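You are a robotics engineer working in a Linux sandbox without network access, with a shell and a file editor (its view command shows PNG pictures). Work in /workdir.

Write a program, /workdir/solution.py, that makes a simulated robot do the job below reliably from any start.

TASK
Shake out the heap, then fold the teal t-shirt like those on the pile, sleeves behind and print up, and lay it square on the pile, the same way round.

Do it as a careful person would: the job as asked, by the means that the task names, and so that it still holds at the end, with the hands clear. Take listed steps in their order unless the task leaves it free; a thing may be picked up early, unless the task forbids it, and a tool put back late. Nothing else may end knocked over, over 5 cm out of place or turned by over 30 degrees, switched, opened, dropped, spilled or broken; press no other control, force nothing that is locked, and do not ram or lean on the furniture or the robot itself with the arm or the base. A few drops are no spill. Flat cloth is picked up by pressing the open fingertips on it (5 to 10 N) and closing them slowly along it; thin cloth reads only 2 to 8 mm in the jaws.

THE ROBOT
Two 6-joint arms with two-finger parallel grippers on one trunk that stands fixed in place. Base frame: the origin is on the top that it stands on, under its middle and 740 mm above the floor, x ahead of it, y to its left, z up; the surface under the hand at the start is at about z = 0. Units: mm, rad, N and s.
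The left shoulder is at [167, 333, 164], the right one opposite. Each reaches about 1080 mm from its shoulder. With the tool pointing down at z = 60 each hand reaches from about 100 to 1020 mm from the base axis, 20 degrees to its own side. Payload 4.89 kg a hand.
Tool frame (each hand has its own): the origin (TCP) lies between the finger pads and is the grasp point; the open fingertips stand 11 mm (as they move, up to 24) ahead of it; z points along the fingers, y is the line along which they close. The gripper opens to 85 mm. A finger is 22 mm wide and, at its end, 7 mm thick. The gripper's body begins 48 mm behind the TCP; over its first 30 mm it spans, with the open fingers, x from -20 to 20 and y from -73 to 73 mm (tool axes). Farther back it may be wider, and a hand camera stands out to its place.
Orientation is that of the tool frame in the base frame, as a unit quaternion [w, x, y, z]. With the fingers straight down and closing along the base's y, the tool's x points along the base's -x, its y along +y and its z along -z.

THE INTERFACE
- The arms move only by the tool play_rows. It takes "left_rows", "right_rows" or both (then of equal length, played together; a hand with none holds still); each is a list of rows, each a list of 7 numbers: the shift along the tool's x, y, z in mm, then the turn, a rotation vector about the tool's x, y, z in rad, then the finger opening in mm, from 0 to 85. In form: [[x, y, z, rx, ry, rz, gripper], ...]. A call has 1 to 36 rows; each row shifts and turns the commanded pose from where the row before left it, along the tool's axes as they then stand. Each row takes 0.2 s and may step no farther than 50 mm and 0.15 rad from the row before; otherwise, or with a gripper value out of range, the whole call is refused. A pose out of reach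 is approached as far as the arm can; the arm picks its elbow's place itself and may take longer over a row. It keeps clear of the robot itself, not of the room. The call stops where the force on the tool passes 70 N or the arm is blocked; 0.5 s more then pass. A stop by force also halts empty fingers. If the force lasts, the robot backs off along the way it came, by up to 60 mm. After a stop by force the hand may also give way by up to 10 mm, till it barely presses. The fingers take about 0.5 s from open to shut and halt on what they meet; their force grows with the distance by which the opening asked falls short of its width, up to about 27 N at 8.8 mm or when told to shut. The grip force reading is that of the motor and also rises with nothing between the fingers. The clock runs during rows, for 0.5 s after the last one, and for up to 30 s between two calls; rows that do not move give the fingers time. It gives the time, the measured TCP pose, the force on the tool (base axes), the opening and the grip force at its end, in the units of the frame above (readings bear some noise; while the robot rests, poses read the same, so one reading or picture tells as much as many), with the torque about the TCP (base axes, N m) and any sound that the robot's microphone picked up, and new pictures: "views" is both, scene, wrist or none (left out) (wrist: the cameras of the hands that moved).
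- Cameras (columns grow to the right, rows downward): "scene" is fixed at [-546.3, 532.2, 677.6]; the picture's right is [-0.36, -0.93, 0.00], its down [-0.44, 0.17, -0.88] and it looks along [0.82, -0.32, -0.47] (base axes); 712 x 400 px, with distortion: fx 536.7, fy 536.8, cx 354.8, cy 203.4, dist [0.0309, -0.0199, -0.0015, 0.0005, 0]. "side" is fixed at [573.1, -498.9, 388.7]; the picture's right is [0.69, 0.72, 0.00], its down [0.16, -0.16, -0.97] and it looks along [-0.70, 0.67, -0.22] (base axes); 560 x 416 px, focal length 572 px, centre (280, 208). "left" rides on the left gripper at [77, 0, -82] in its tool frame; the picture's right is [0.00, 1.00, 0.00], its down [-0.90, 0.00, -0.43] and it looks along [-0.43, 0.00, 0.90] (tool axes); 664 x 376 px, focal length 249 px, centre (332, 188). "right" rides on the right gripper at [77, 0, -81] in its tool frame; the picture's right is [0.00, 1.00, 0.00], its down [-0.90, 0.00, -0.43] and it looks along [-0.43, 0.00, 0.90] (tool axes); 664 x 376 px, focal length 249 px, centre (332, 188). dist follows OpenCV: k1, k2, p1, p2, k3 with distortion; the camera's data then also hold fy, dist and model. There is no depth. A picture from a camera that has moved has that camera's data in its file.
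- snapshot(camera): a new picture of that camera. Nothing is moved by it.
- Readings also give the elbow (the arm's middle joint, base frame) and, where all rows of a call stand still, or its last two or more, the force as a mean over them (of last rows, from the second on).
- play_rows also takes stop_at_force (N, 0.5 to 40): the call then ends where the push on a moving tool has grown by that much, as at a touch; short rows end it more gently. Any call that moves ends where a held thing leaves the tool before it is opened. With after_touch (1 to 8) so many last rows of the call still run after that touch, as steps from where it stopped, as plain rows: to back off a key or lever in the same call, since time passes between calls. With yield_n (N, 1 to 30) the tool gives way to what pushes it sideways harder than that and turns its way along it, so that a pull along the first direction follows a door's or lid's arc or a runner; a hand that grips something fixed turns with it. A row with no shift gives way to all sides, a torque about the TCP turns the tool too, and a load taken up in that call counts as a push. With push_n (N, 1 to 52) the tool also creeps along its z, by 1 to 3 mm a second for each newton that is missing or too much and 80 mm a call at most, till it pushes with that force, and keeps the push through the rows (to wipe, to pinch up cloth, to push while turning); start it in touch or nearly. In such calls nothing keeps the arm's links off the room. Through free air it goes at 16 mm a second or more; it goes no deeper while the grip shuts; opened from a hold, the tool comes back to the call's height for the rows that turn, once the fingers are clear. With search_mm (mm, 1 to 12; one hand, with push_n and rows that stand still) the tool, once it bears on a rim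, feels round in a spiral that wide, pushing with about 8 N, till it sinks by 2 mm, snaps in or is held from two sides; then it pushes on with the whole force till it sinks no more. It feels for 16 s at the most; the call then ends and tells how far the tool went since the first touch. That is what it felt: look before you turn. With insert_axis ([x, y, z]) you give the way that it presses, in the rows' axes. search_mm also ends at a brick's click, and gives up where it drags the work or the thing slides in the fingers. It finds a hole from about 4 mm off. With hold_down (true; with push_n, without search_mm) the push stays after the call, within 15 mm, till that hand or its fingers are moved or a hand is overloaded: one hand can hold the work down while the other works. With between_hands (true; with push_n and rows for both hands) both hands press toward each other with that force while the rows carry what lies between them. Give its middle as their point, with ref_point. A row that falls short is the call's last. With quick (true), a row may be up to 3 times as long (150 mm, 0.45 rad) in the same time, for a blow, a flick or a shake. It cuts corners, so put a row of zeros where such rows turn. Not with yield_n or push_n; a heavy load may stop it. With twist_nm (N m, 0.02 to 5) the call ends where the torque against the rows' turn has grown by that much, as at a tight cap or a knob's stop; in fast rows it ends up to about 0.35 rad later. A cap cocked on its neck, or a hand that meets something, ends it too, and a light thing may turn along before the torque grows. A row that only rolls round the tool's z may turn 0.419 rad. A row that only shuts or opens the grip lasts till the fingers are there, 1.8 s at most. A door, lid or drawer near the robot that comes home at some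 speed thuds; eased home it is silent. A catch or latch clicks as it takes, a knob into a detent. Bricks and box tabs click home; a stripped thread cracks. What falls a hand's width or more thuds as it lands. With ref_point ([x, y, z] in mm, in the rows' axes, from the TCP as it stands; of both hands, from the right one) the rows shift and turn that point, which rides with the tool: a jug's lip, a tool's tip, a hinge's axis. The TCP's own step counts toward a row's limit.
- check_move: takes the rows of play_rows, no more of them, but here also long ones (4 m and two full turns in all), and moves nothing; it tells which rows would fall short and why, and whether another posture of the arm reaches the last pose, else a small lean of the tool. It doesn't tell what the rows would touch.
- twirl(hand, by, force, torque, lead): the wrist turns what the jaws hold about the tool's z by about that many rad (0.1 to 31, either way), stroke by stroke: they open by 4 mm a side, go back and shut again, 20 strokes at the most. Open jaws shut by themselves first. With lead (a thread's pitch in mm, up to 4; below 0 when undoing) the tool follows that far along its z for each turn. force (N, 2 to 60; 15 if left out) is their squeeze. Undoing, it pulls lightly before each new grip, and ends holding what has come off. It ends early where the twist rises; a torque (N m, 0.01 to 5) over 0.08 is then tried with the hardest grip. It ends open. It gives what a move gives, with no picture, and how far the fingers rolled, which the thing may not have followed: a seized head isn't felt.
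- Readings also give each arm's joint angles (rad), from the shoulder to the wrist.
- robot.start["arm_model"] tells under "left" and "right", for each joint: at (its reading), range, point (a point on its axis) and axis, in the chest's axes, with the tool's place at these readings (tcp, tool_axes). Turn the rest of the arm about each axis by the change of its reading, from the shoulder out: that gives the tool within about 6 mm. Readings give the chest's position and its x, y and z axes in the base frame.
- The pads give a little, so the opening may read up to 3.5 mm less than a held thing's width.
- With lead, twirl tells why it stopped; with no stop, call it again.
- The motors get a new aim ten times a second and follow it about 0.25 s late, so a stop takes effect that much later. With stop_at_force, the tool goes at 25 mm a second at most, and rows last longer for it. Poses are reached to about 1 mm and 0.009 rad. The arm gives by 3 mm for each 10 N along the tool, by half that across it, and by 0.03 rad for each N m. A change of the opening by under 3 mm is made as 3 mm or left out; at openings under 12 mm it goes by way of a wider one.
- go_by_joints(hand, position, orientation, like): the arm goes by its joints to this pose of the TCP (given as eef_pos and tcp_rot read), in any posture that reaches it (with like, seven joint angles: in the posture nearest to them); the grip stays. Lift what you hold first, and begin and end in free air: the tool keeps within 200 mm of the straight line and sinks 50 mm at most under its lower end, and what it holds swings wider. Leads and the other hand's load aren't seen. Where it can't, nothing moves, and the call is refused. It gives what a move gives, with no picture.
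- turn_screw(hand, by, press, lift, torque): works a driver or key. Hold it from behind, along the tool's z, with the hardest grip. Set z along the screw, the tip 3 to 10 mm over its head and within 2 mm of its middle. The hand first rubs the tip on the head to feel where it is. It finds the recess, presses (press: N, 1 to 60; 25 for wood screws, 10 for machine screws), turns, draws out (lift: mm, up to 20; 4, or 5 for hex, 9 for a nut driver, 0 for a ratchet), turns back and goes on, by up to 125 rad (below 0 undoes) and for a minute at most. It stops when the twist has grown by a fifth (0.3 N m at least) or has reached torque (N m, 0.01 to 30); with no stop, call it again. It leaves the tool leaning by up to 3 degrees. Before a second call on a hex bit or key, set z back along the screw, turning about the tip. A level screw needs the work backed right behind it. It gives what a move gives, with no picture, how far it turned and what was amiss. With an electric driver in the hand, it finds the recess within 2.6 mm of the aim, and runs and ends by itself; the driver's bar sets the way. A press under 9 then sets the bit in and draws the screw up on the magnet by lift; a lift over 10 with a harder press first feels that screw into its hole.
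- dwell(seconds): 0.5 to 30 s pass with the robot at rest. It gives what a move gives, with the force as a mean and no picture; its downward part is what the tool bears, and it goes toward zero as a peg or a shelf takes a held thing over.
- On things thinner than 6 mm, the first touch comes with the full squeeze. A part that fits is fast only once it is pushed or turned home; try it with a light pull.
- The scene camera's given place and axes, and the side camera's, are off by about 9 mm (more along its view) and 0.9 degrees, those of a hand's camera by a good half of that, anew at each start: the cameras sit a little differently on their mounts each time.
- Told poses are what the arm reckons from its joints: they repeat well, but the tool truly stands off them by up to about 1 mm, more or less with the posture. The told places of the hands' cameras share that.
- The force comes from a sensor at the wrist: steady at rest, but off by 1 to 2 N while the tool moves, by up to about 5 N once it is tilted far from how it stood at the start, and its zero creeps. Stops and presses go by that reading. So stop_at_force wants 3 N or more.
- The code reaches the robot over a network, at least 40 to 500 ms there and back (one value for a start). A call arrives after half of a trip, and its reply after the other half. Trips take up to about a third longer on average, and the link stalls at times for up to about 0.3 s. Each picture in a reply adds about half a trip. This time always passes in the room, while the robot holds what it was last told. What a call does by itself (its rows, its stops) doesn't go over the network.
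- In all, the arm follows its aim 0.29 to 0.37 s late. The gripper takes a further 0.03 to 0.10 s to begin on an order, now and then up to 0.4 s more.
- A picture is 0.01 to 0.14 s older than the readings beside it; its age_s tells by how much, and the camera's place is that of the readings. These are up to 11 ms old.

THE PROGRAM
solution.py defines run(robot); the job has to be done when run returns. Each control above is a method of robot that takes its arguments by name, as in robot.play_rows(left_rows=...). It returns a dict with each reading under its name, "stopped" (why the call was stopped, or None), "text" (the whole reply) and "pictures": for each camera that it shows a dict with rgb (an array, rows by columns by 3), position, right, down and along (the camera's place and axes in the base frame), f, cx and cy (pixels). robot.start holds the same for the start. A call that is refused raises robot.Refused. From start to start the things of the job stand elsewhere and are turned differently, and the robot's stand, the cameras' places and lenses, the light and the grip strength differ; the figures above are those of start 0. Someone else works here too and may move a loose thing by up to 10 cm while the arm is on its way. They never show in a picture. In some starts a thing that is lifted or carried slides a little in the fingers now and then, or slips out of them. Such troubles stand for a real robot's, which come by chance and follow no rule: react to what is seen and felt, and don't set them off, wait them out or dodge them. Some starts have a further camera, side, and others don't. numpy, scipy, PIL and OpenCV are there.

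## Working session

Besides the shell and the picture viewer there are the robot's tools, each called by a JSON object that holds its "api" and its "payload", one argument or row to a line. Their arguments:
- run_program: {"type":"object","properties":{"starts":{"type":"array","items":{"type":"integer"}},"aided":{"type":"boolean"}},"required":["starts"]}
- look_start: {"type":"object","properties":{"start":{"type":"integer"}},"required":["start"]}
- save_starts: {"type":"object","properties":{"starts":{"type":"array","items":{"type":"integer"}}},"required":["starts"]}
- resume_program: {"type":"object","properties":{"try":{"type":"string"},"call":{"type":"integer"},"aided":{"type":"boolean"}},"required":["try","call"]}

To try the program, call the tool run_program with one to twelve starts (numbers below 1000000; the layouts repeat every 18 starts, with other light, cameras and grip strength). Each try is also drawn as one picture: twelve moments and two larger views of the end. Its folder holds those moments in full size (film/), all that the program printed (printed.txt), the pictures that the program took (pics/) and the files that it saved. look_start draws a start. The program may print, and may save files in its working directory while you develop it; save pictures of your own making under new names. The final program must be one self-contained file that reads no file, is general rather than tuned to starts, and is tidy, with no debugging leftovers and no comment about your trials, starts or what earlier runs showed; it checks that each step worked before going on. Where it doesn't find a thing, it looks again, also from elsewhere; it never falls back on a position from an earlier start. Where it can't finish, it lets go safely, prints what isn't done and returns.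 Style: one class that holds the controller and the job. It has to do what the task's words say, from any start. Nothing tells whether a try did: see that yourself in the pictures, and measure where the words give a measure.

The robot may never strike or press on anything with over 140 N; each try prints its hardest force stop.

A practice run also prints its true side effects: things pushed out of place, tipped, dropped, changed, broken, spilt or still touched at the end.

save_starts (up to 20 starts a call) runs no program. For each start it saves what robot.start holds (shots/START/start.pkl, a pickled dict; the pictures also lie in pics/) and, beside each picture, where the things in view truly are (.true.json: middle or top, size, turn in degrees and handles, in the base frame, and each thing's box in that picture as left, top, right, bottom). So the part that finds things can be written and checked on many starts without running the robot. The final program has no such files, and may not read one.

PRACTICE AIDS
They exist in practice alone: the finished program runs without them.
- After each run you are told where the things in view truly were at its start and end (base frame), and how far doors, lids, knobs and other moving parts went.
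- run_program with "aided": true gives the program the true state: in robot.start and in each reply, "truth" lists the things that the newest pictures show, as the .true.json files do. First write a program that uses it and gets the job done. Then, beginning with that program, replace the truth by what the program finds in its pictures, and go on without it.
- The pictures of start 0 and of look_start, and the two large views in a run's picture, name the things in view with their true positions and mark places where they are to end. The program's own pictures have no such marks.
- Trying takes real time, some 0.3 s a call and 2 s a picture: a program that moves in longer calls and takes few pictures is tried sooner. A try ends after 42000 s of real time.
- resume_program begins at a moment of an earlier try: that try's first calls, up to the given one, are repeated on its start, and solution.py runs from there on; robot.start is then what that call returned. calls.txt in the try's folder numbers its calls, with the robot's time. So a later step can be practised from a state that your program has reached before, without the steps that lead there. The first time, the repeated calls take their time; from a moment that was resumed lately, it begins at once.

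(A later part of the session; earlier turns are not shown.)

```bash
cd /workdir; cat dev/c_shirt.py; cat dev/z_run.py dev/final.sh dev/build.sh dev/dev.py dev/x1.py
```

```text
    # ------------------------------------------------------------------ making out the shirt

    def look(self):
        """The loose shirt as it now lies on the table."""
        pictures = []
        for x, reach, lean in ((450, 140, -9), (340, 190, -24), (520, 300, -9)):
            pair = self.photograph({h: (x, self.middle + reach * SIDE[h], 490, 0, lean, 0) for h in HANDS})
            if not pictures:
                self.follow_things(pair)
            pictures += pair.values()
            plan = self.merge(pictures, skip_hidden=True)
            blobs = self.blobs(plan.cloth)
            unseen = ~plan.seen & ~self.filled(self.box(self.pile, 90))
            if blobs and (self.distance(unseen)[blobs[0]] < 5).sum() < 12:
                break
        if not blobs:
            raise Trouble("the shirt isn't to be seen")
        return self.describe(blobs[0], plan)

    def describe(self, mask, plan):
        depth = cv2.GaussianBlur(self.distance(mask) - self.distance(~mask), (0, 0), 1.5)
        slope = np.gradient(depth)
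        red, teal = plan.colour[..., 0], plan.colour[..., 1:].mean(-1) + 0.02
        ink = (red > np.median(red[mask]) + 0.3) & (depth < -12)
        shade = np.log(teal / np.median(teal[mask])).clip(-0.4, 0.15) * (self.distance(ink) > 3)
        return SimpleNamespace(mask=mask, rim=self.outline(mask), cells=self.cells(mask), area=mask.sum() * CELL ** 2,
                               seen=plan.seen, ink=self.cells(ink), shade=shade, corners=self.corners(mask),
                               depth=depth, normal=(slope[0] + 1j * slope[1]) / np.maximum(np.hypot(*slope), 1e-6))

    @staticmethod
    def local(shirt, points):
        """Points as distance down from the neck's top and sideways from the middle line."""
        return (points - shirt.top) @ np.column_stack([shirt.down, across(shirt.down)])

    @staticmethod
    def world(shirt, points):
        return shirt.top + np.asarray(points) @ np.array([shirt.down, across(shirt.down)])

    def landmark(self, shirt, which, side):
        return self.world(shirt, OUTLINE[which] * [1, side])

    @staticmethod
    def pattern(runs):
        """Points and normals, as complex numbers, along runs (side, first, last) of the flat shirt's outline."""
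        points, normals = [], []
        for side, first, last in runs:
            for a, b in zip(OUTLINE[first:last], OUTLINE[first + 1:last + 1]):
                count = max(int(apart(a, b) / 9), 2)
                points += list((a + np.outer((np.arange(count) + 0.5) / count, b - a)) * [1, side])
                normals += [across(unit(b - a)) * [1, side]] * count
        return np.array(points) @ [1, 1j], np.array(normals) @ [1, 1j]

    def agreement(self, view, pattern, places, tolerance=7.0):
        """How much of the pattern lies on the cloth's outline at each place [x, y, turn], from 0 to 1."""
        turn = np.exp(1j * np.radians(places[:, 2:]))
        points = places[:, :1] + 1j * places[:, 1:2] + turn * pattern[0]
        points = np.stack([points.real, points.imag], -1)
        facing = np.maximum((self.lookup(view.normal, points) / (turn * pattern[1])).real, 0)
        return (np.exp(-(self.lookup(view.depth, points) / tolerance) ** 2) * facing ** 4).mean(1)

    def match(self, view, runs, anchor, places):
        """The shirt's frame in which these runs fit the cloth's outline best, given rough places of one point."""
        points, normals = self.pattern(runs)
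        steps, best = np.array(list(itertools.product((-1, 0, 1), repeat=3))), np.array(places, float)
        turn = 60 / np.abs(points - complex(*anchor)).mean()
        for size in (7, 5, 3.5, 2.5, 1.5, 1, 1):
            tries = (best[:, None] + steps * size * [1, 1, turn]).reshape(-1, 3)
            scores = self.agreement(view, (points - complex(*anchor), normals), tries, max(7, 2 * size))
            best = tries[np.argsort(-scores)[:4]]
        down = heading(best[0, 2])
        return SimpleNamespace(top=best[0, :2] - anchor[0] * down - anchor[1] * across(down), down=down, score=scores.max())

    def find_sleeves(self, view, hem):
        """The sleeves that lie flat, best first, each as the shirt's frame that it implies."""
        found = []
        for side, corner in itertools.product((1, -1), view.corners):
            places = [(*corner.point, bearing(corner.outward) - 100 * side + swing) for swing in (-15, 0, 15)]
            sleeve = self.match(view, [(side, SHOULDER, WAIST)], OUTLINE[CUFF] * [1, side], places)
            on_hem = hem and hem.misfit < 18 and any(corner is other for other in hem.corners.values())
            if sleeve.score > (0.8 if on_hem else 0.7) and apart(corner.point, self.landmark(sleeve, CUFF, side)) < 30:
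                sleeve.side, sleeve.cuff = side, corner
                found.append(sleeve)
        return sorted(found, key=lambda sleeve: -sleeve.score)

    def find_hem(self, view):
        """The shirt's frame by the two corners that look most like the hem's: a body apart, between straight edges."""
        off_rim, found = np.abs(view.depth), []
        for a, b in itertools.permutations(view.corners, 2):
            span, body, middle = apart(a.point, b.point), across(unit(b.point - a.point)), (a.point + b.point) / 2
            if abs(span - WIDTH) > 60 or not self.lookup(view.mask, middle + np.outer([50, 110, 170], body)).all():
                continue
            misfit = self.lookup(off_rim, np.linspace(a.point, b.point, 15)).mean() + abs(span - WIDTH + 5) / 8
            for corner in (a, b):
                misfit += min(self.lookup(off_rim, corner.point + np.outer(np.arange(20, 200, 15), heading(bearing(body) + swing))).mean()
                              + abs(swing) / 4 for swing in range(-24, 25, 3))
            rank = misfit + 6 * (self.was_held(a) + self.was_held(b)) * (view.area < 140000)
            found.append(SimpleNamespace(top=middle + LENGTH * body, down=-body, corners={1: b, -1: a}, misfit=misfit, rank=rank))
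        return min((hem for hem in found if hem.misfit < 28), key=lambda hem: hem.rank, default=None)

    def find_shirt(self, view, guesses):
        """The frame in which the flat shirt's whole outline fits the cloth best."""
        middle = np.array([LENGTH / 2, 0])
        return self.match(view, [(side, NAPE, HEM_MIDDLE) for side in (1, -1)], middle,
                          [(*self.world(guess, middle), bearing(guess.down)) for guess in guesses])

    def centred(self, view, shirt):
        """The frame shifted so that its middle line runs through the middles of the neck and of the waist."""
        u, v = self.local(shirt, view.rim).T
        peaks = []
        for side in (1, -1):
            off = side * v - OUTLINE[NECK, 1]
            depth = np.where(np.abs(off) < 30, u + 0.1 * np.abs(off) - 0.05 * off, LENGTH)
            peaks.append(v[depth < depth.min() + 2.5].mean())
        neck = self.world(shirt, (0, np.mean(peaks) * (94 < np.ptp(peaks) < 128)))
        waist = self.world(shirt, np.mean([self.reach(view, shirt, (420, 0), (0, side)) for side in (1, -1)], 0))
        return SimpleNamespace(top=neck, down=unit(waist - neck))

    def misfit(self, view, shirt, left=300.0, right=300.0, length=LENGTH):
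        """By how much (mm²) the cloth falls short of the shirt's outline, folded in to these limits, and exceeds it."""
        outline = np.vstack([OUTLINE, OUTLINE[::-1] * [1, -1]])
        flat = cv2.fillPoly(np.zeros(GRID_X.shape, np.uint8), [self.index(self.world(shirt, outline))[:, ::-1].astype(np.int32)], 1) > 0
        flat &= self.filled(self.world(shirt, [(-10, left), (length + 1, left), (length + 1, -right), (-10, -right)]))
        missing = self.local(shirt, self.cells(flat & view.seen & (view.depth > 8)))
        beyond = self.local(shirt, self.cells(view.mask & (self.distance(flat) > 12)))
        return SimpleNamespace(missing=len(missing) * CELL ** 2, missing_middle=(np.abs(missing[:, 1]) < 130).sum() * CELL ** 2,
                               excess=((beyond[:, 0] > 0) | (np.abs(beyond[:, 1]) > min(left, right))).sum() * CELL ** 2)

    def find_cuffs(self, view, shirt):
        """The outline's two points that lie farthest out to the sides, at the shoulders' end of the shirt."""
        u, v = self.local(shirt, view.rim).T
        return {side: self.rim_point(view, view.rim[(side * v - 0.15 * u - 0.5 * np.maximum(u - 220, 0)).argmax()]) for side in (1, -1)}

    def find_flap(self, view, hem):
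        """The flap that the shoulders form when a shirt has hung by its cuffs, or None if they aren't turned over so.

        It gives two points of the crease, and two of the flap's edge if that shows as a dark line on top.
        """
        depths = [self.reach(view, hem, (300, 90 * side), (-1, 0))[0] for side in (1, -1)]
        if min(depths) < 70 or max(depths) > 195 or np.ptp(depths) > 45:
            return None
        chest, waist = (self.world(hem, np.mean([self.reach(view, hem, (u, 0), (0, side)) for side in (1, -1)], 0)) for u in (290, 430))
        shirt = SimpleNamespace(top=waist - 430 * unit(waist - chest), down=unit(waist - chest))
        crease = {side: self.reach(view, shirt, (300, 100 * side), (-1, 0)) for side in (1, -1)}
        skew, edges, contrasts = (crease[1] - crease[-1])[0] / 200, {}, []
        for side, (depth, middle) in crease.items():
            lines = np.array(list(itertools.product(np.arange(2 * depth - 64, 2 * depth - 12, 2), np.arange(0.28, 0.62, 0.055) - 2 * side * skew)))
            middle, out = middle - 170 * skew, np.arange(-28, 46, 2.0)
            points = np.stack(np.broadcast_arrays(lines[:, :1] - lines[:, 1:] * out, middle + side * out), -1)
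            line, *beyond = (self.lookup(view.shade, self.world(shirt, points + [gap, 0])).mean(1) for gap in (0, 8, 13, 18))
            contrast = np.min(beyond, 0) - line
            edges[side] = self.world(shirt, (lines[contrast.argmax(), 0], middle))
            contrasts.append(contrast.max())
        bare = (np.abs(self.local(shirt, view.ink) - [np.mean(depths) + 42, 0]) < [14, 80]).all(1).sum() > 60
        return SimpleNamespace(crease={side: self.world(shirt, point) for side, point in crease.items()}, edges=edges,
                               on_top=np.mean(contrasts) > 0.075 and not bare)

    def print_up(self, view, shirt):
        """Whether some of the print shows where it would on a shirt that lies on its back."""
        u, v = self.local(shirt, view.ink).T
        return ((u > 150) & (u < 300) & (np.abs(v) < 120)).sum() > 15

    def was_held(self, corner):
        return any(apart(corner.point, place) < 60 for place in self.held)

    def rim_point(self, view, point):
        """The outline where it comes nearest to the point, the way out from there and the share of cloth round it."""
        edge = view.rim[apart(view.rim, point).argmin()]
        near = view.cells[apart(view.cells, edge) < 45]
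        return SimpleNamespace(point=edge, outward=unit(edge - near.mean(0)), share=len(near) * CELL ** 2 / (np.pi * 45 ** 2))

    def corner_near(self, view, point, within):
        corners = [corner for corner in view.corners if apart(corner.point, point) < within]
        return min(corners, key=lambda c: apart(c.point, point) + 250 * c.share, default=None)

    def reach(self, view, shirt, point, way, width=8.0):
        """Where the cloth ends on the line through a point along `way`; all three in the shirt's frame."""
        offset, way = self.local(shirt, view.cells) - point, np.array(way, float)
        band = offset[np.abs(offset @ across(way)) < width] @ way
        if len(band) < 20:
            raise Trouble("the cloth doesn't lie where it should")
        return point + (np.sort(band)[-int(width / CELL)] + CELL / 2) * way


def run(robot):
    folder = ShirtFolder(robot)
    undone = folder.work()
    folder.park()
    print(f"Not done: {undone}." if undone else "The shirt lies folded on the pile.")
cd /workdir; cat dev/a_arm.py dev/b_see.py dev/c_shirt.py dev/d_job.py dev/z_run.py > solution.py
cd /workdir; cat dev/a_arm.py dev/b_see.py dev/c_shirt.py dev/d_job.py dev/dev.py dev/$1.py > solution.py


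# =========================== development only ===========================
import os, time, pickle, traceback, glob
START = int(os.getcwd().split('start')[-1].split('_')[0]) if 'start' in os.getcwd() else -1
def log(*a):
    with open('log.txt','a') as f: print(*[np.round(x,1).tolist() if isinstance(x,(np.ndarray,float)) else x for x in a],file=f)
class Dev(ShirtFolder):
    T0=time.time(); k=0
    def __init__(self,robot):
        super().__init__(robot); self.label=''; self.last=[]; self.marks=[]; self.story=[]
    def truth(self):
        for t in self.state.get('truth',[]):
            if t['name']=='teal t-shirt': return t
    def send(self,**call):
        super().send(**call); L=self.state
        log('#%d t=%.1f w=%d'%(self.robot._n-1,L['time_s'],time.time()-self.T0),(L['stopped'] or '').split(';')[0][:40],*[f"{h[0]}:{self.pose(h)[:6].round(1).tolist()} F{L[h+'_ft_force']} M{L[h+'_torque']} g{L[h+'_grip_width']}".replace(', ',',').replace('.0,',',') for h in HANDS],*[l[:140] for l in L['text'].split('\n') if 'reach' in l or 'sound' in l or 'leant' in l])
        t=self.truth()
        if t: log('   T',*[str(np.round(x).astype(int).tolist()).replace(', ',',') for x in (t['own_corners'],t['neck'])],t['lies_open'],t['top_z'])
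    def photograph(self,goals):
        p=super().photograph(goals); self.last+=list(p.values()); return p
    def dump(self,label,**extra):
        self.k+=1
        pics=[dict(rgb=p.rgb,position=p.place,right=p.axes[:,0],down=p.axes[:,1],along=p.axes[:,2],f=p.f,cx=p.centre[0],cy=p.centre[1],shoulders=p.shoulders) for p in self.last[-6:]]
        keep={k:v for k,v in vars(self).items() if k not in ('robot','state','last','free','clutter','seen')}; keep['clutter']=np.packbits(self.clutter)
        pickle.dump(dict(pics=pics,truth=self.state.get('truth'),call=self.robot._n-1,label=label,self=keep,**extra),open('look%02d.pkl'%self.k,'wb')); log('dump',self.k,label); self.last=[]
    def note(self,**extra):
        f='look%02d.pkl'%self.k
        if os.path.exists(f):
            d=pickle.load(open(f,'rb'))
            for k,v in extra.items(): d[k]=d.get(k,[])+v
            pickle.dump(d,open(f,'wb'))
    def restore(self,f):
        d=pickle.load(open(f,'rb')); vars(self).update(d['self']); self.clutter=np.unpackbits(self.clutter)[:GRID_X.size].reshape(GRID_X.shape)>0
        self.map_table(); return d
    def look(self):
        self.last=[]; v=super().look(); self.dump(self.label,mask=np.packbits(v.mask),ink=v.ink); t=self.truth() or {}
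        log('LOOK area',v.area,'open',t.get('lies_open'),'top',t.get('top_z'),'ink',len(v.ink)); return v
    def pinch(self,plan,*a,**k):
        log('PINCH',*[(h,p.round().astype(int).tolist()) for h,p in plan.grasps.items()]); self.note(marks=[p[:2] for p in plan.grasps.values()]); super().pinch(plan,*a,**k)
    def recover(self,t):
        log('TROUBLE',str(t) if isinstance(t,Trouble) else traceback.format_exc()); print('T:',str(t)[:24],end='|'); self.label+='!'; self.story.append('!'); self.held=[]; self.let_go()
    def find_hem(self,v):
        h=super().find_hem(v); log('hem',h and (round(h.misfit),h.top.round().tolist(),round(bearing(h.down)))); return h
    def find_sleeves(self,v,h):
        s=super().find_sleeves(v,h); log('sleeves',[(x.side,round(x.score,2),x.cuff.point.tolist()) for x in s]); return s
    def find_shirt(self,v,g):
        s=super().find_shirt(v,g); log('shirt',s.top,round(bearing(s.down)),round(s.score,2))
        if s.score>0.45: self.note(lines=[self.world(s,np.vstack([OUTLINE,OUTLINE[::-1]*[1,-1]]))])
        self.frame=s; return s
    def misfit(self,v,s,**k):
        o=super().misfit(v,s,**k); log('misfit',list(k),o.missing,o.missing_middle,o.excess)
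        if k: log('edges',*[[round(self.reach(v,s,np.array([u,0]),np.array([0,side]))[1]) for u in (40,120,200,350,450) if u<k.get('length',500)] for side in (1,-1)])
        if 'length' in k:
            b=self.rectangle(v.mask,s.down); t=self.truth(); log('block',b.length,b.width,round(b.fill,2),*([self.local(s,np.array(t['own_corners'])[:,:2]),self.local(s,np.array(t['neck'][:2])),t['top_z']] if t else []))
        return o
    def find_flap(self,v,h):
        f=super().find_flap(v,h); log('flap',f and (bool(f.on_top),[self.local(h,p).round().tolist() for p in (*f.crease.values(),*f.edges.values())]),'up',self.print_up(v,h)); return f
    def least_lean(self,*a):
        self.L=super().least_lean(*a); log('LEAN',self.L); return self.L
    def lay_track(self,ends,go,length,**k):
        t=super().lay_track(ends,go,length,**k); self.ran=round(apart(t['left'][0],t['left'][-1])); self.info=getattr(self,'info','')+' w%d t%d z%d,%d'%(apart(ends['left'],ends['right'])-apart(t['left'][-3],t['right'][-3]),apart(t['left'][-3],t['left'][-2])/.85,t['left'][-3][Z],t['right'][-3][Z]); log('run',self.ran,'of',round(length),self.info[self.info.rfind(' w'):]); return t
    def permitted(self,t):
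        ok=super().permitted(t)
        if not ok: log('NOT PERMITTED')
        return ok
    def choose_site(J):
        super().choose_site(); p=J.pile; log('pile',p.centre,bearing(p.axis),p.length,p.width,p.top,'wall',J.wall,'site',J.site.top,bearing(J.site.down),'middle',J.middle)
    def check_pile(self):
        self.last=[]
        try: super().check_pile()
        finally: self.dump('end',lines=[self.box(self.pile)])
    def view_block(self,near):
        b=super().view_block(near); p=self.pile
        if p and b:
            P=SimpleNamespace(top=p.centre,down=p.axis)
            log('placing rise',b.top-p.top,'printed %.2f fill %.2f'%(b.printed/p.printed,b.fill),'ext',np.percentile(self.local(P,b.cells),(0.3,99.7),axis=0).T.round().ravel(),'mark',self.local(P,b.mark),'turn',wrap(bearing(b.axis)-bearing(p.axis)))
        return b
    def closeup(J,tag):
        p=J.pile; J.last=[]
        e=p.centre-95*p.axis+(p.width/2)*across(p.axis)
        pics=J.photograph({"right": (p.centre[X] + 50, p.centre[Y]-10, 260, 0, -14, 0),"left": (e[X] + 100, e[Y] + 120, 80, -10, 0, -40)})
        for h,q in pics.items(): cv2.imwrite(f'{tag}_{h}.png',q.rgb[...,::-1])
        t=J.truth(); P=SimpleNamespace(top=p.centre,down=p.axis)
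        if t: log('END',tag,'top',t['top_z'],'corners',J.local(P,np.array(t['corners'])[:,:2]),[c[2] for c in t['corners']],'hem',J.local(P,np.array(t['own_corners'])[:2,:2]),'neck',J.local(P,np.array(t['neck'][:2])),t['neck'][2])
def _wrap(name,short):
    def f(self,*a,**k):
        log('>>',name); self.label=short; r=getattr(ShirtFolder,name)(self,*a,**k)
        if r is not False: self.story.append(short)
        return r
    setattr(Dev,name,f)
for _n,_s in (('draw_out','shake'),('open_further','open'),('lay_by_cuffs','cuffs'),('lay_by_diagonal','diag'),('unfold','unfold'),('fold_side','fold'),('fold_half','half'),('put_on_pile','pile')): _wrap(_n,_s)
PATIENCE=800
_es=ShirtFolder.edge_spot; _fs=Dev.fold_side
def fold_side(J,view,shirt,side):
    extra={109:20,110:10,112:20,113:10,123:20}.get(START,0)*(side==1 and 'fold' not in J.story); log('EXTRA',extra)
    J.edge_spot=lambda edge,out,layers,depth,**k:_es(edge-extra*out*(depth==26),out,layers,depth-min(extra/2,8)*(depth==26),**k)
    try: return _fs(J,view,shirt,side)
    finally: del J.edge_spot
Dev.fold_side=fold_side
def run(robot):
    J=Dev(robot)
    try:
        u=J.work(); log('RESULT',u); print(str(u)[-40:],end=' ')
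        if u is None: J.closeup('a')
        J.park()
    except Exception: log(traceback.format_exc()); print('CRASH')
    print(*J.story)
```

```bash
cd /workdir; sed -n 1,230p dev/d_job.py
```

```text
    # ------------------------------------------------------------------ shaking out and spreading

    def shake(self, hands):
        high = {h: self.pose(h) for h in hands}
        self.play({h: [self.vary(high[h], (0, 0, dz)) for dz in (-115, 0, -115, 0)] for h in hands}, step=149, check=False)
        self.check_hold(hands)

    def shake_out(self, view):
        """Shakes out a bunched shirt by the corner that juts out most, or by another if that has been tried."""
        centre, whim = view.cells.mean(0), 0.01 * self.repeats("shake") ** 2
        corners = sorted(view.corners, key=lambda c: c.share - 0.0012 * apart(c.point, centre) + 0.2 * self.was_held(c) + whim * self.random.normal())
        rim = [self.rim_point(view, point) for point in view.rim[::max(len(view.rim) // 8, 1)]]
        return self.draw_out([self.corner_spot(corner, 17, 45) for corner in corners + rim])

    def draw_out(self, spots):
        """Lifts the shirt at the first of these spots that is in reach, shakes it and draws it out across the table."""

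        def sequel(shut, spot_of):
            (hand, grasp), = shut.items()
            yaw = grasp[YAW] + 0.6 * wrap(90 * SIDE[hand] - bearing(spot_of[hand].outward))
            return {hand: [self.vary(grasp, (0, 0, 60)), [max(grasp[X], 330), grasp[Y], 300, grasp[YAW], 0, 0, 0], *self.trail(hand, yaw)]}

        plan = next(filter(None, (self.plan_grasp([spot], sequel) for spot in spots)), None)
        if plan is None:
            return False
        (hand, track), = plan.tracks.items()
        self.pinch(plan)
        self.play({hand: track[:3]}, step=90)
        self.shake([hand])
        self.play({hand: track[3:]}, step=70)
        self.held = [self.pose(hand)[:2]]
        self.release({hand: np.array([0.0, 8 * SIDE[hand]])})
        return True

    def lay_out(self, view, corners, end=None, go=(1.0, 0.0), length=470.0, sided=False):
        """Lifts the shirt by two corners, shakes it and lays it down, drawing it along `go` till they are at `end`.

        If `sided`, the first corner comes to lie on the left of `go`. Returns False if this is out of reach.
        """
        spots, go = [self.corner_spot(corner) for corner in corners], np.array(go)
        end = np.array([min(self.wall - 65, 680), self.middle]) if end is None else end
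        line = across(go) if go[X] > 0.5 else -across(go)
        start, span = (spots[0].point + spots[1].point) / 2, apart(spots[0].point, spots[1].point)
        centre = np.array([np.clip(end[X] - 240 * go[X], 400, 450), end[Y] - 160 * go[Y]])

        def sequel(shut, spot_of):
            first, last = wrap(bearing(spot_of["left"].point - spot_of["right"].point), 90), wrap(bearing(line), 90)
            if abs(first - 90) > 125 or (sided and spot_of["left" if go[X] > 0.5 else "right"] is not spots[0]):
                return None
            tracks = {h: [self.vary(shut[h], z=60)] for h in HANDS}
            for hand, grasp in shut.items():
                twist = 0.8 * wrap(first + 90 * (1 - SIDE[hand]) - bearing(spot_of[hand].outward))
                for part, z in ((0.15, 190), (0.4, 330), (0.7, 440), (1, 510)):
                    place = start + (centre - start) * part + SIDE[hand] * span / 2 * heading(first + (last - first) * part)
                    tracks[hand].append([*place, z, grasp[YAW] + (last - first + twist) * part, *grasp[LEAN] * (1 - part), 0])
                tracks[hand].append([*(place + end - centre), self.clutter_top + 20, tracks[hand][-1][YAW], 0, 0, 0])
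            return tracks

        plan = self.plan_grasp(spots, sequel)
        if plan is None:
            return False
        self.pinch(plan)
        self.play({h: track[:-1] for h, track in plan.tracks.items()}, step=80)
        self.check_hold(HANDS)
        self.span = self.stretch(line)
        self.shake(HANDS)
        ends = {h: np.array([*(end + SIDE[h] * (self.span - 13) / 2 * line), 12, plan.tracks[h][-1][YAW], 0, 0, 0]) for h in HANDS}
        # Cloth that is let go while stretched snaps back and curls up, so the hands close in at the end.
        tracks = self.lay_track(ends, go, length, drag=40, tail=70, give=11)
        if any(track[-3][Z] > self.clutter_top for track in tracks.values()):
            self.play({h: track[:-2] for h, track in tracks.items()}, step=48)
            self.play({h: track[-2:] for h, track in tracks.items()}, step=6, turn=8, stop_at_force=10)
        else:
            self.play(tracks, step=62)
        self.held = [self.pose(h)[:2] for h in HANDS]
        self.release({h: 14 * unit(go + SIDE[h] * line * np.clip(self.lookup(self.free, place) / 14 - 2, -1, 0.7))
                      for h, place in zip(HANDS, self.held)})
        return True

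    def stretch(self, line):
        """Draws the hands apart till the cloth between them is taut, and returns how far apart they are."""
        now = self.poses()
        for reach in np.arange((620 - apart(now["left"], now["right"])) / 2, 5, -20):
            tracks = {h: [self.vary(now[h], SIDE[h] * reach * line)] for h in HANDS}
            if self.clearance(self.complete(tracks)) > -5:
                self.play(tracks, step=10, turn=8, check=False, stop_at_force=3)
                break
        self.check_hold(HANDS)
        return apart(self.pose("left"), self.pose("right"))

    def lay_track(self, ends, go, length, drag, tail, give=0.0):
        """Waypoints that let hanging cloth down, bottom first, and draw it along `go` till the hands are at `ends`.

        The last `tail` mm are flat, but a hand that passes near other things keeps above them and comes down
        steeply. At the very end each hand closes in by `give`.
        """
        top, inward = min(self.pose(h)[Z] - ends[h][Z] for h in HANDS), unit(ends["right"][:2] - ends["left"][:2])
        backs = np.arange(0, 135, 5)
        lanes = {h: np.minimum.accumulate(self.lookup(self.free, ends[h][:2] - np.outer(backs, go))) for h in HANDS}
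        hurdles = {h: self.clutter_top + 20 - ends[h][Z] for h in HANDS if lanes[h][-1] < 26 and ends[h][Z] < self.clutter_top}
        tail = min([tail] + [1.25 * backs[lanes[h] > 14].max(initial=0) for h in hurdles])
        for short, slack in sorted(itertools.product((0, 0.04, 0.08, 0.13, 0.2, 0.3, 0.45), (0, 12, 30, 60)), key=lambda pair: 100 * pair[0] + pair[1]):
            run, tracks = length + drag - length * short, {}
            for hand in HANDS:
                first, last = np.array([run, min(length + 3, run + 50, top)]), np.array([tail, hurdles.get(hand, 0.45 * tail)])
                stations = [(run, top), *(first + (last - first) * part for part in (0, 0.3, 0.65, 1)), 0.15 * last]
                track = [self.vary(ends[hand], (*(SIDE[hand] * slack * inward - go * back), up)) for back, up in stations]
                for pose in track * bool(give):
                    pose[:2] += SIDE[hand] * inward * max(210 - apart(pose, self.base[hand]), 0)
                tracks[hand] = track + [self.vary(ends[hand], SIDE[hand] * max(slack, give) * inward)]
                for pose in tracks[hand][-2:] * (hand in hurdles):
                    pose[:2] += SIDE[hand] * inward * np.clip(24 - slack - lanes[hand][0], 0, 25)
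            tracks = self.ease(tracks)
            if self.clearance(self.complete(tracks)) > -3 and self.permitted(tracks):
                return tracks
        raise Trouble("no room to lay the shirt down")

    def open_further(self, view):
        """Lays the shirt out by the two corners that promise to open it most."""
        bunched, ranked = view.area < 80000, []
        for a, b in itertools.combinations(view.corners, 2):
            span = apart(a.point, b.point)
            share = ((view.cells - a.point) @ across(b.point - a.point) > 0).mean()
            score = min(span, 600 if bunched else 380) / 200 - 4 * (a.share + b.share) + 0.12 * self.random.normal()
            score -= (1.0 if bunched else 4.0) * min(share, 1 - share) + 0.2 * (self.was_held(a) + self.was_held(b))
            if span > 170 and not (self.was_held(a) and self.was_held(b)):
                ranked.append((score, a, b))
        return any(self.lay_out(view, pair) for _, *pair in sorted(ranked, key=lambda entry: -entry[0])[:5])

    def lay_by_diagonal(self, view, hem):
        """Hangs the shirt up by its better cuff and a corner of the hem, so that the other sleeve falls free."""
        cuffs = self.find_cuffs(view, hem)
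        side = min(cuffs, key=lambda side: apart(cuffs[side].point, self.landmark(hem, CUFF, side)) + 400 * cuffs[side].share)
        return any(self.lay_out(view, [cuffs[a * side], hem.corners[b * side]]) for a, b in ((1, -1), (1, 1), (-1, 1)))

    def lay_by_cuffs(self, view, cuffs, flip, face_up):
        """Hangs the shirt up by both cuffs and lays it down again; the flap comes on top if it is turned over as `flip` says.

        It goes to the site if it then lies on its front and the arms can turn it that far. Else it is laid
        crosswise, from where either hand can take either cuff.
        """
        middle = np.array([min(self.wall - 50, 720) - OUTLINE[CUFF, 1], self.middle])
        crosswise = [(middle + 135 * heading(angle), heading(angle), turn) for turn in (flip, not flip) for angle in (-90, 90)]
        if face_up == flip:
            self.choose_site()
            self.tried_sites.append(self.site)
            straight = self.world(self.site, (138, 0)), -self.site.down, flip
        else:
            straight = np.array([min(self.wall - 168, 605), self.middle]), heading(0), flip
        return any(self.lay_out(view, [cuffs[1], cuffs[-1]][::1 if turn else -1], end, go, 365, sided=True)
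                   for end, go, turn in [straight] + crosswise)

    def lay_by_sleeve(self, view, sleeve):
        """Takes the shirt by the cuff of a flat sleeve and by whatever lies where the other cuff should."""
        place = self.landmark(sleeve, CUFF, -sleeve.side)
        cuffs = {sleeve.side: sleeve.cuff, -sleeve.side: self.corner_near(view, place, 130) or self.rim_point(view, place)}
        return apart(cuffs[1].point, cuffs[-1].point) > 300 and self.lay_by_cuffs(view, cuffs, True, self.print_up(view, sleeve))

    def unfold(self, flap):
        """Turns the flap of the shoulders, which lies on top of the body, forward onto the table."""
        down = across(unit(flap.crease[-1] - flap.crease[1]))
        spots = [self.edge_spot(edge - 3 * down, down, 1, 26, beyond=0.0, floor=3 * LAYER) for edge in flap.edges.values()]
        return self.fold(spots, [spot.point - down * (2 * (spot.point - flap.crease[1]) @ down + 15) for spot in spots], 10, wipe=19)

    def remedies(self, view, sleeves, hem):
        """Steps, best first, that bring the shirt nearer to lying flat on its front at the site."""
        if hem:
            cuffs, flap, face_up = self.find_cuffs(view, hem), self.find_flap(view, hem), self.print_up(view, hem)
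            on_top = bool(flap and flap.on_top)
            if min(side * self.local(hem, cuff.point)[1] for side, cuff in cuffs.items()) > 228:
                if on_top and (face_up or self.at_site(hem)):
                    yield "unfold", partial(self.unfold, flap)
                yield "cuffs", partial(self.lay_by_cuffs, view, cuffs, not on_top, face_up)
        for sleeve in sleeves:
            yield "cuffs", partial(self.lay_by_sleeve, view, sleeve)
        if hem:
            yield "diagonal", partial(self.lay_by_diagonal, view, hem)
        if view.area > 60000 or apart(view.rim[::8, None], view.rim).max() > 330 or len(self.held) == 1:
            yield "open", partial(self.open_further, view)
        yield "shake", partial(self.shake_out, view)

    def repeats(self, name):
        """How often in a row this step has been tried; unfolding doesn't break a row of others."""
        steps = [step for step in self.history if step == name or step != "unfold"]
        return len(list(itertools.takewhile(name.__eq__, reversed(steps))))

    def improve(self, view, sleeves, hem):
        """Does the best step that is in reach and hasn't been tried too often; the heap is shaken out first."""
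        limits = {"unfold": 3, "cuffs": 6 if self.span > CUFF_SPAN else 2, "diagonal": 2, "open": 3, "shake": 99}
        for name, step in self.remedies(view, sleeves, hem):
            if self.repeats(name) < limits[name] and (self.history or name == "shake"):
                self.history.append(name)
                if step():
                    return
                self.history.pop()
        raise Trouble("the shirt lies out of reach")

    def at_site(self, shirt):
        return apart(self.world(shirt, (240, 0)), self.world(self.site, (240, 0))) < 60 and shirt.down @ self.site.down > 0.95

    def lies_ready(self, view, shirt):
        off = self.misfit(view, shirt)
        flat = off.missing < 9000 and off.missing_middle < 2200 and off.excess < 3500
        return flat and self.at_site(shirt) and not self.print_up(view, shirt)

    def spread(self):
        """Works on the shirt till it lies smooth on its front at the site; returns how it then lies."""
        mishaps = 0
        while self.has_time() and mishaps < 6:
            view = self.look()
            try:
                hem = self.find_hem(view)
                sleeves = self.find_sleeves(view, hem)
                if sleeves or hem:
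                    shirt = self.find_shirt(view, sleeves + [hem] * bool(hem))
                    if self.lies_ready(view, shirt) and not self.repeats("fold"):
                        self.history.append("fold")
                        return view, self.centred(view, shirt)
                self.improve(view, sleeves, hem)
                mishaps = 0
            except MISHAPS as trouble:
                mishaps += 1
                self.recover(trouble)
        raise Trouble("the shirt could not be spread out")

    # ------------------------------------------------------------------ folding

    def fold(self, spots, targets, drop, wipe=16.0):
        """Pinches at the two spots and carries each over, in an arch, to its target. Returns False if this is out of reach."""
```

```bash
cd /workdir; sed -n 231,430p dev/d_job.py
```

```text
        def sequel(shut, spot_of):
            tracks = {}
            for hand, grasp in shut.items():
                which = int(spot_of[hand] is spots[1])
                trip, away = targets[which] - spots[which].point, unit(spots[which].point - spots[1 - which].point)
                tracks[hand] = []
                for part, rise in ((0.04, 0.2), (0.27, 0.62), (0.5, 0.8), (0.73, 0.62), (0.93, 0.22), (1, 0)):
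                    place = grasp[:2] + trip * part + 2 * away * min(1, 3 * rise)
                    z = grasp[Z] + 3 + (drop - 3 - grasp[Z]) * part + rise * np.linalg.norm(trip) / 2
                    tracks[hand].append([*place, z, grasp[YAW], *(grasp[LEAN] * (1 - part) - unit(trip) * 20 * part), 0])
            return tracks

        plan = self.plan_grasp(spots, sequel)
        if plan is None:
            return False
        self.pinch(plan)
        self.play(plan.tracks, step=42, turn=12)
        self.check_hold(HANDS)
        self.release({h: wipe * unit(targets[0] - spots[0].point) for h in HANDS})
        return True

    def fold_side(self, view, shirt, side):
        """Folds one side of the shirt, sleeve and all, onto its back, a little narrower towards the hem.

        Where other things leave the fingers no room at the very edge, they pinch farther in.
        """
        u, v = (self.local(shirt, view.rim) * [1, side]).T
        cuff, hem, outward, choices = u[(v - 0.2 * u).argmax()], u[(v + 1.5 * u).argmax()], side * across(shirt.down), []
        for places, insets in (((cuff + 14, cuff + 36, cuff + 58), (0, 12, 24, 36)), ((hem - 22, hem - 50), (0, 10, 20))):
            edges = [self.world(shirt, self.reach(view, shirt, (place, 0), (0, side))) for place in places]
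            spots = [self.edge_spot(edge - inset * outward, outward, 2, 26 - min(inset / 2, 8)) for inset in insets for edge in edges]
            choices.append([spot for spot in spots if any(len(self.grasp_options(h, spot)[0]) for h in HANDS)][:4])
        for spots in itertools.product(*choices):
            targets = [self.world(shirt, self.local(shirt, spot.point) * [1, -1] + [0, side * (self.pile.width - less)])
                       for spot, less in zip(spots, (6, 16))]
            if self.fold(spots, targets, 14):
                return True
        return False

    def end_spots(self, view, shirt, way, layers, depth):
        """Where to take the folded shirt at the two corners of its end towards `way`, down (1) or up (-1)."""
        u = np.percentile(way * self.local(shirt, view.cells)[:, 0], 80) * way
        sides = [self.reach(view, shirt, (u, 0), (0, side), 16)[1] - 24 * side for side in (1, -1)]
        return [self.edge_spot(self.world(shirt, self.reach(view, shirt, (u, v), (way, 0))), way * shirt.down, layers, depth) for v in sides]

    def fold_half(self, view, shirt):
        """Folds the hem up onto the shoulders; near the wall the hands stand more upright, as for fewer layers."""
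        targets = [self.world(shirt, (12, self.local(shirt, spot.point)[1])) for spot in self.end_spots(view, shirt, -1, 4, 30)]
        return any(self.fold(self.end_spots(view, shirt, 1, layers, 30), targets, 20) for layers in (4, 3, 2))

    def persist(self, step, view, shirt, limits):
        """Does a step on the shirt, trying again as long as a failed try leaves it lying as it was."""
        before = self.misfit(view, shirt, **limits)
        for tries_left in (2, 1, 0):
            try:
                if step(view, shirt):
                    return
                raise Trouble("the shirt lies out of reach")
            except Trouble as trouble:
                self.recover(trouble)
                view = self.look()
                off = self.misfit(view, shirt, **limits)
                if not tries_left or off.missing_middle > before.missing_middle + 1500 or off.missing > 10000 or off.excess > 4000:
                    raise

    def fold_and_stack(self, view, shirt):
        """Folds both sides in and the hem up, checking the outline after each fold, and lays the shirt on the pile."""
        half, limits, flat = self.pile.width / 2 - 2, {}, self.misfit(view, shirt)
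        for step, limit in ((partial(self.fold_side, side=1), {"left": half}), (partial(self.fold_side, side=-1), {"right": half}),
                            (self.fold_half, {"length": LENGTH / 2 - 6})):
            self.persist(step, view, shirt, limits)
            view = self.look()
            limits.update(limit)
            off = self.misfit(view, shirt, **limits)
            if off.missing_middle > 3000 + flat.missing_middle / 2 or off.excess > (4000 if len(limits) < 2 else 2000):
                raise Trouble("a fold has come out askew")
        self.measure_pile(self.pile.centre)
        self.map_table()
        self.persist(self.put_on_pile, view, shirt, limits)

    # ------------------------------------------------------------------ stacking

    def put_on_pile(self, view, shirt):
        """Lifts the folded shirt by its fold and lays it on the pile, print up. Returns False if this is out of reach."""
        pile = self.pile
        spots = self.end_spots(view, shirt, 1, 8, 36)
        block = self.rectangle(view.mask, shirt.down)
        start, span = (spots[0].point + spots[1].point) / 2, apart(spots[0].point, spots[1].point)
        inward, go = across(unit(spots[0].point - spots[1].point)), -pile.axis
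        inset, aside = (block.centre - start) @ np.column_stack([inward, across(inward)])
        turn = wrap(bearing(go) + bearing(-block.axis) - 2 * bearing(inward))
        turned = heading(bearing(inward) + turn)
        # The last stroke draws the shirt along a little, and it must not come to touch an arm's foot.
        short = 5 + np.clip(105 - min(apart(self.box(pile), foot).min() for foot in self.base.values()), 0, 8)
        end, length = pile.centre + (inset - short) * turned - aside * across(turned), inset + block.length / 2
        high, lean, span = pile.top + length + 45, self.least_lean(end + 25 * go, span), span - 3

        def sequel(shut, spot_of):
            first = wrap(bearing(spot_of["left"].point - spot_of["right"].point), 90)
            lifted, over = start + inward * length * 0.7, end - go * length * 0.6
            stations = [(start + inward * 12, 45, 0, 0), ((start + lifted) / 2, high * 0.55, 0, 0.3), (lifted, high, 0, 0.6),
                        ((lifted + over) / 2, high, 0.5, 0.8), (over, high, 1, 1), (end, pile.top + 21, 1, 1)]
            return {h: [[*(place + SIDE[h] * span / 2 * heading(first + turn * part)), z, grasp[YAW] + turn * part,
                         *(grasp[LEAN] * (1 - tilt) + lean * go * tilt), 0] for place, z, part, tilt in stations]
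                    for h, grasp in shut.items()}

        plan = self.plan_grasp(spots, sequel)
        if plan is None:
            return False
        self.pinch(plan)
        self.play({h: track[:3] for h, track in plan.tracks.items()}, step=55, turn=14)
        self.check_hold(HANDS)
        self.play({h: track[3:4] for h, track in plan.tracks.items()}, step=55, turn=14)
        ends = {h: np.array([*track[-1][:YAW], plan.grasps[h][YAW] + turn, *(lean * go), 0]) for h, track in plan.tracks.items()}
        tracks = self.lay_track(ends, go, length, drag=15, tail=45)
        self.play({h: track[:1] for h, track in tracks.items()}, step=55, turn=14)
        self.check_hold(HANDS)
        self.play({h: track[1:] for h, track in tracks.items()}, step=42, turn=12)
        with suppress(Trouble):
            self.smooth_off(go)
        self.let_go()
        return True

    def least_lean(self, place, span):
        """How far the fingers of both hands have to point towards the pile's folded end for the arms to have room there."""
        axis, leans = self.pile.axis, np.arange(-20, 31, 5)
        poses = {h: np.array([[*(place + SIDE[h] * span / 2 * across(axis)), self.pile.top + 30, bearing(axis) - 90 * SIDE[h], *(-lean * axis), 30]
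                              for lean in leans]) for h in HANDS}
        return leans[np.argmax(np.minimum(self.room(poses).min(0), 0) - leans / 2)]

    def smooth_off(self, go):
        """Opens the fingers and strokes them off over the fold, which takes out the groove that they leave."""
        tracks = {h: [] for h in HANDS}
        for (hand, pose), (way, z) in itertools.product(self.poses().items(), ((4, 18), (11, 16), (21, 16), (30, 19), (26, 42))):
            lean, waypoint = pose[LEAN] @ go, self.vary(pose, go * way, grip=self.width(hand) + 20)
            waypoint[LEAN] += go * (lean * way / 100 if lean > 0 else -lean * min(way / 13, 1))
            waypoint[Z] = self.pile.top + z + np.abs(self.rotations(waypoint)[0, Z, :2]) @ [10, waypoint[GRIP] / 2 + 4]
            tracks[hand].append(waypoint)
        self.play(self.ease(tracks, wanted=2), step=45, turn=8, check=False)

    def check_pile(self):
        """Makes sure that the shirt lies on top of the pile, print up and square with it."""
        pile, top = self.pile, self.view_block(self.pile.centre)
        if top is None or top.top - pile.top < 8 or top.printed < 0.7 * pile.printed:
            raise Trouble("the shirt doesn't lie on the pile with its print up")
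        frame = SimpleNamespace(top=pile.centre, down=pile.axis)
        overhang = np.percentile(np.abs(self.local(frame, top.cells)), 99.7, axis=0) - [pile.length / 2, pile.width / 2]
        shift = self.local(frame, top.mark) - [pile.length / 2 - PRINT_DEPTH, 0]
        if overhang.max() > 22 or np.abs(shift).max() > 23 or top.fill < 0.88 or abs(wrap(bearing(top.axis) - bearing(pile.axis))) > 9:
            raise Trouble("the shirt doesn't lie square on the pile")

    def clear_pile(self):
        """Draws the shirt off the pile if it lies there."""
        pile = self.pile
        for first in (-40, 10, -70):
            top = self.view_block(pile.centre)
            if top and top.top - pile.top < 10 and abs(top.printed / pile.printed - 1) < 0.25:
                return
            places = [SimpleNamespace(point=pile.centre + (first + way) * pile.axis, outward=pile.axis) for way in (0, 30, 60)]
            try:
                self.draw_out([self.corner_spot(place, 0, 50, self.clutter_top + 10) for place in places])
            except Trouble as trouble:
                self.recover(trouble)

    # ------------------------------------------------------------------ the job

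    def has_time(self, needed=0.0):
        return self.state["time_s"] + needed < PATIENCE

    def recover(self, trouble):
        print("Trying again:", trouble)
        self.held = []
        self.let_go()

    def work(self):
        """Does the job, beginning anew where a step has gone wrong; returns what isn't done, if anything."""
        for _ in range(8):
            try:
                if self.site is None:
                    self.survey()
                else:
                    self.clear_pile()
                self.fold_and_stack(*self.spread())
                self.check_pile()
                return None
            except MISHAPS as trouble:
                undone = f"the shirt doesn't lie folded on the pile ({trouble})"
                self.recover(trouble)
                if not self.has_time(150):
                    break
        return undone

    def park(self):
        try:
            self.travel({h: track[0] for h, track in self.ease({h: [self.rest(h)] for h in HANDS}).items()})
        except Trouble as trouble:
            print("The hands stay where they are:", trouble)
```

```bash
cd /workdir; grep -nE '^(>>|dump|TROUBLE|pile|run|NOT|PINCH|LEAN|placing|END|block)' runs/026_start124/log.txt | cut -c1-220; grep -n -B8 -A8 blocked runs/026_start124/log.txt | cut -c1-330 | head -60
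```

```text
17:pile [314.3, -286.0] 9.0 228.5 199.7 60.0 wall 780.0 site [178.0, 124.0] -18.0 middle 98.0
22:dump 1 
26:>> draw_out
27:PINCH ('left', [102, 118, 0, -34, 0, 0, 0])
44:dump 2 shake
48:>> open_further
49:PINCH ('left', [532, 297, 0, -74, 0, 0, 0]) ('right', [435, -72, 0, 38, 0, 0, 0])
62:run 512 of 470  w0 t70 z43,43
69:dump 3 open
73:>> open_further
74:PINCH ('right', [685, -118, 0, 78, 0, 0, 0]) ('left', [504, 125, 0, -10, 0, 0, 0])
89:run 510 of 470  w0 t70 z43,43
96:dump 4 open
103:>> lay_by_cuffs
104:PINCH ('left', [343, 197, 0, -34, 0, 0, 0]) ('right', [635, -76, 0, 95, 0, 0, 0])
117:run 407 of 365  w0 t70 z43,43
124:dump 5 cuffs
131:>> lay_by_diagonal
132:PINCH ('left', [602, 328, 0, 76, 0, 0, 0]) ('right', [488, -169, 0, 74, 0, 0, 0])
145:run 517 of 470  w0 t70 z43,43
152:dump 6 diag
158:>> lay_by_cuffs
159:PINCH ('left', [679, 370, 0, -79, 0, 0, 0]) ('right', [405, -14, 0, 38, 0, 0, 0])
172:run 408 of 365  w0 t70 z43,43
179:dump 7 cuffs
186:>> unfold
187:PINCH ('right', [532, -6, 0, 87, 0, 0, 0]) ('left', [559, 193, 0, -93, 0, 0, 0])
194:TROUBLE the fingers hold no cloth
201:dump 8 unfold!
208:>> unfold
209:PINCH ('right', [559, -2, 0, 85, 0, 0, 0]) ('left', [588, 196, 0, -95, 0, 0, 0])
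216:TROUBLE the fingers hold no cloth
223:dump 9 unfold!
230:>> unfold
231:PINCH ('right', [594, -1, 0, 85, 0, 0, 0]) ('left', [606, 199, 0, -95, 0, 0, 0])
242:TROUBLE stopped in row 14 (left hand): the arm was blocked (forearm on something outside); the commanded pose is now the measured one
247:dump 10 unfold!
254:>> lay_by_cuffs
255:pile [314.3, -286.0] 9.0 228.5 199.7 60.0 wall 780.0 site [178.0, 124.0] -18.0 middle 98.0
256:PINCH ('right', [688, -146, 0, -81, 0, 0, 0]) ('left', [739, 345, 0, 55, 21, 30, 0])
269:run 391 of 365  w0 t0 z12,80
278:dump 11 cuffs
285:>> unfold
286:PINCH ('left', [358, 175, 0, -110, 0, 0, 0]) ('right', [293, -14, 0, 70, 0, 0, 0])
301:dump 12 unfold
310:>> fold_side
311:PINCH ('left', [369, 295, 0, -19, 0, 0, 0]) ('right', [627, 123, 0, -19, 0, 0, 0])
326:dump 13 fold
333:>> fold_side
334:PINCH ('right', [190, -122, 0, -19, 0, 0, 0]) ('left', [532, -155, 0, -19, 0, 0, 0])
349:dump 14 fold
355:>> fold_half
356:PINCH ('left', [604, 50, 0, -109, 0, 0, 0]) ('right', [557, -86, 0, 71, 0, 0, 0])
371:dump 15 half
375:block 234.7 203.0 1.0 [[-15.3, 44.0], [-10.9, -50.8], [92.5, 47.6], [133.2, 31.1]] [9.9, 5.1] 36.0
378:placing rise 0.5 printed 1.01 fill 0.99 ext [-115.0, 115.0, -101.0, 101.0] mark [-72.4, 5.4] turn 1.0
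381:block 234.7 203.0 1.0 [[-15.3, 44.0], [-10.9, -50.8], [92.5, 47.6], [133.2, 31.1]] [9.9, 5.1] 36.0
382:>> put_on_pile
383:LEAN 30
384:PINCH ('left', [350, 153, 0, -109, 0, 0, 0]) ('right', [303, 8, 0, 71, 0, 0, 0])
395:run 214 of 199  w0 t45 z101,101
406:placing rise 23.4 printed 1.05 fill 0.94 ext [-121.0, 115.0, -107.0, 123.0] mark [-60.6, 4.8] turn 1.6
407:dump 16 end
408:TROUBLE the shirt doesn't lie square on the pile
413:placing rise 24.4 printed 1.05 fill 0.93 ext [-121.0, 115.0, -107.0, 123.0] mark [-60.4, 4.9] turn 1.9
414:>> draw_out
415:PINCH ('right', [275, -294, 0, 10, 0, 0, 0])
432:placing rise -0.9 printed 1.00 fill 0.99 ext [-116.0, 115.0, -101.0, 101.0] mark [-72.9, 7.4] turn -0.7
435:dump 17 shake
439:>> open_further
440:PINCH ('left', [459, 157, 0, -70, 0, 0, 0]) ('right', [481, -154, 0, 16, 0, 0, 0])
453:run 514 of 470  w0 t70 z43,43
460:dump 18 open
464:>> open_further
465:PINCH ('left', [463, 111, 0, -24, 0, 0, 0]) ('right', [601, -135, 0, 66, 0, 0, 0])
478:run 516 of 470  w0 t70 z43,43
485:dump 19 open
492:>> unfold
493:>> lay_by_cuffs
494:PINCH ('left', [681, 357, 0, 72, 0, 0, 0]) ('right', [693, -153, 0, -73, 0, 0, 0])
507:run 408 of 365  w0 t70 z80,43
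516:dump 20 cuffs
523:>> unfold
524:PINCH ('right', [578, 2, 0, 89, 0, 0, 0]) ('left', [562, 202, 0, -91, 0, 0, 0])
537:dump 21 unfold
544:>> lay_by_cuffs
545:pile [314.5, -286.7] 9.9 228.9 199.6 60.5 wall 780.0 site [178.0, 144.0] -22.0 middle 97.3
546:PINCH ('right', [639, -155, 0, -70, 0, 0, 0]) ('left', [650, 341, 0, 74, 0, 0, 0])
559:run 376 of 365  w0 t37 z28,80
568:dump 22 cuffs
575:>> unfold
576:PINCH ('left', [381, 170, 0, -113, 0, 0, 0]) ('right', [302, -14, 0, 67, 0, 0, 0])
591:dump 23 unfold
600:>> fold_side
601:PINCH ('left', [390, 309, 0, -32, 5, -3, 0]) ('right', [655, 122, 0, -20, 0, 0, 0])
616:dump 24 fold
623:>> fold_side
624:PINCH ('right', [205, -122, 0, -20, 0, 0, 0]) ('left', [543, -152, 0, -20, 0, 0, 0])
639:dump 25 fold
645:>> fold_half
646:PINCH ('left', [629, 49, 0, -110, 0, 0, 0]) ('right', [570, -86, 0, 70, 0, 0, 0])
661:dump 26 half
665:block 236.5 197.4 1.0 [[-15.8, 29.3], [-11.6, -44.9], [99.2, 61.5], [114.9, -35.1]] [15.2, 3.5] 34.0
668:placing rise -0.2 printed 0.99 fill 0.99 ext [-116.0, 115.0, -101.0, 101.0] mark [-72.7, 7.6] turn -1.0
671:block 236.5 197.4 1.0 [[-15.8, 29.3], [-11.6, -44.9], [99.2, 61.5], [114.9, -35.1]] [15.2, 3.5] 34.0
672:>> put_on_pile
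673:LEAN 30
674:PINCH ('left', [374, 149, 0, -110, 0, 0, 0]) ('right', [317, 9, 0, 70, 0, 0, 0])
685:run 221 of 206  w0 t44 z101,101
696:placing rise 26.6 printed 1.02 fill 0.98 ext [-122.0, 112.0, -97.0, 110.0] mark [-74.0, 3.6] turn 1.8
697:dump 27 end
701:END a top 98.0 corners [[-114.8, -98.0], [90.7, -92.0], [91.5, 99.2], [-120.9, 94.3]] [79.0, 87.0, 69.0, 81.0] hem [[109.7, 60.9], [101.3, -50.1]] neck [96.6, 16.4] 70.0
234-#119 t=235.8 w=3529  l:[593.4,200.7,4.5,-94.9,0.4,0.2] F[-1,-0.2,2.7] M[0.02,-0.09,0.02] g26.0 r:[582.1,0.2,3.9,84.6,0.1,-0.1] F[0,-0.6,1.6] M[0.06,0,0.02] g26.4
235-   T [[330,299,9],[294,-54,4],[628,-168,5],[652,363,4]] [562,107,6] 0.7 24.0
236-#120 t=238.3 w=3601  l:[605.6,198.2,4.3,-95.4,0.2,-0.3] F[-1.6,-1.3,7.1] M[-0.06,-0.05,0.02] g2.4 r:[594.8,0.1,3.8,85.1,0.1,0.4] F[-1.4,0.7,6.4] M[0.11,0.01,-0.02] g3.2
237-   T [[334,295,9],[302,-56,4],[627,-168,5],[653,362,4]] [579,104,21] 0.7 31.0
238-#121 t=241.3 w=3675  l:[763.9,184.7,8.7,-114.4,30.5,-0.5] F[-1.4,-1.3,4.5] M[0.06,-0.07,0.06] g2.4 r:[738.3,-15.6,7.8,91.3,17.2,-0.3] F[-0.6,0.3,2.5] M[0.04,-0.01,0.0] g3.2
239-   T [[349,299,9],[313,-54,4],[677,-167,11],[721,347,7]] [731,88,19] 0.9 31.0
240-#122 t=245.9 w=3778 stopped in row 14 (left hand): the arm w l:[772.6,183.6,15.2,-172,57.7,-9.5] F[-0.8,-1.4,-1.0] M[0.05,-0.28,0.08] g26.8 r:[747.1,-16.9,13,130,39.5,0.9] F[0.1,0.8,2.0] M[-0.09,0.03,0.01] g29.2 the left forearm leant on something, up to 21 N
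241-   T [[362,308,9],[328,-44,5],[693,-155,12],[740,348,8]] [756,83,22] 0.9 49.0
242:TROUBLE stopped in row 14 (left hand): the arm was blocked (forearm on something outside); the commanded pose is now the measured one
243-#123 t=247.8 w=3809  l:[651,204,89.8,-172,57.6,-9.4] F[-0.1,-1.3,-2.0] M[0.07,-0.25,0.13] g26.8 r:[653.4,-18.9,125.6,130,39.5,0.9] F[0.3,0.9,0.2] M[-0.12,0.04,-0.04] g28.8 the left forearm leant on something, up to 18 N
244-   T [[362,308,9],[328,-44,5],[693,-156,12],[741,353,8]] [778,86,23] 0.9 34.0
245-#125 t=251.5 w=3819  l:[449,237.9,490.2,-0.2,-8.9,0.1] F[-0.2,0.2,0.2] M[-0.04,-0.01,0.01] g84.8 r:[449.6,-41.6,490.7,-0,-9.1,0.0] F[0.4,-0.3,-0.5] M[0.05,0.06,-0.01] g84.8
246-   T [[362,308,9],[328,-44,5],[693,-156,12],[741,353,8]] [778,86,23] 0.9 34.0
247-dump 10 unfold!
248-LOOK area 164312.0 open 0.9 top 34.0 ink 2319
249-hem (12, [829.0, 84.0], 174)
250-sleeves [(1, np.float64(0.71), [690.0, -162.0])]
```

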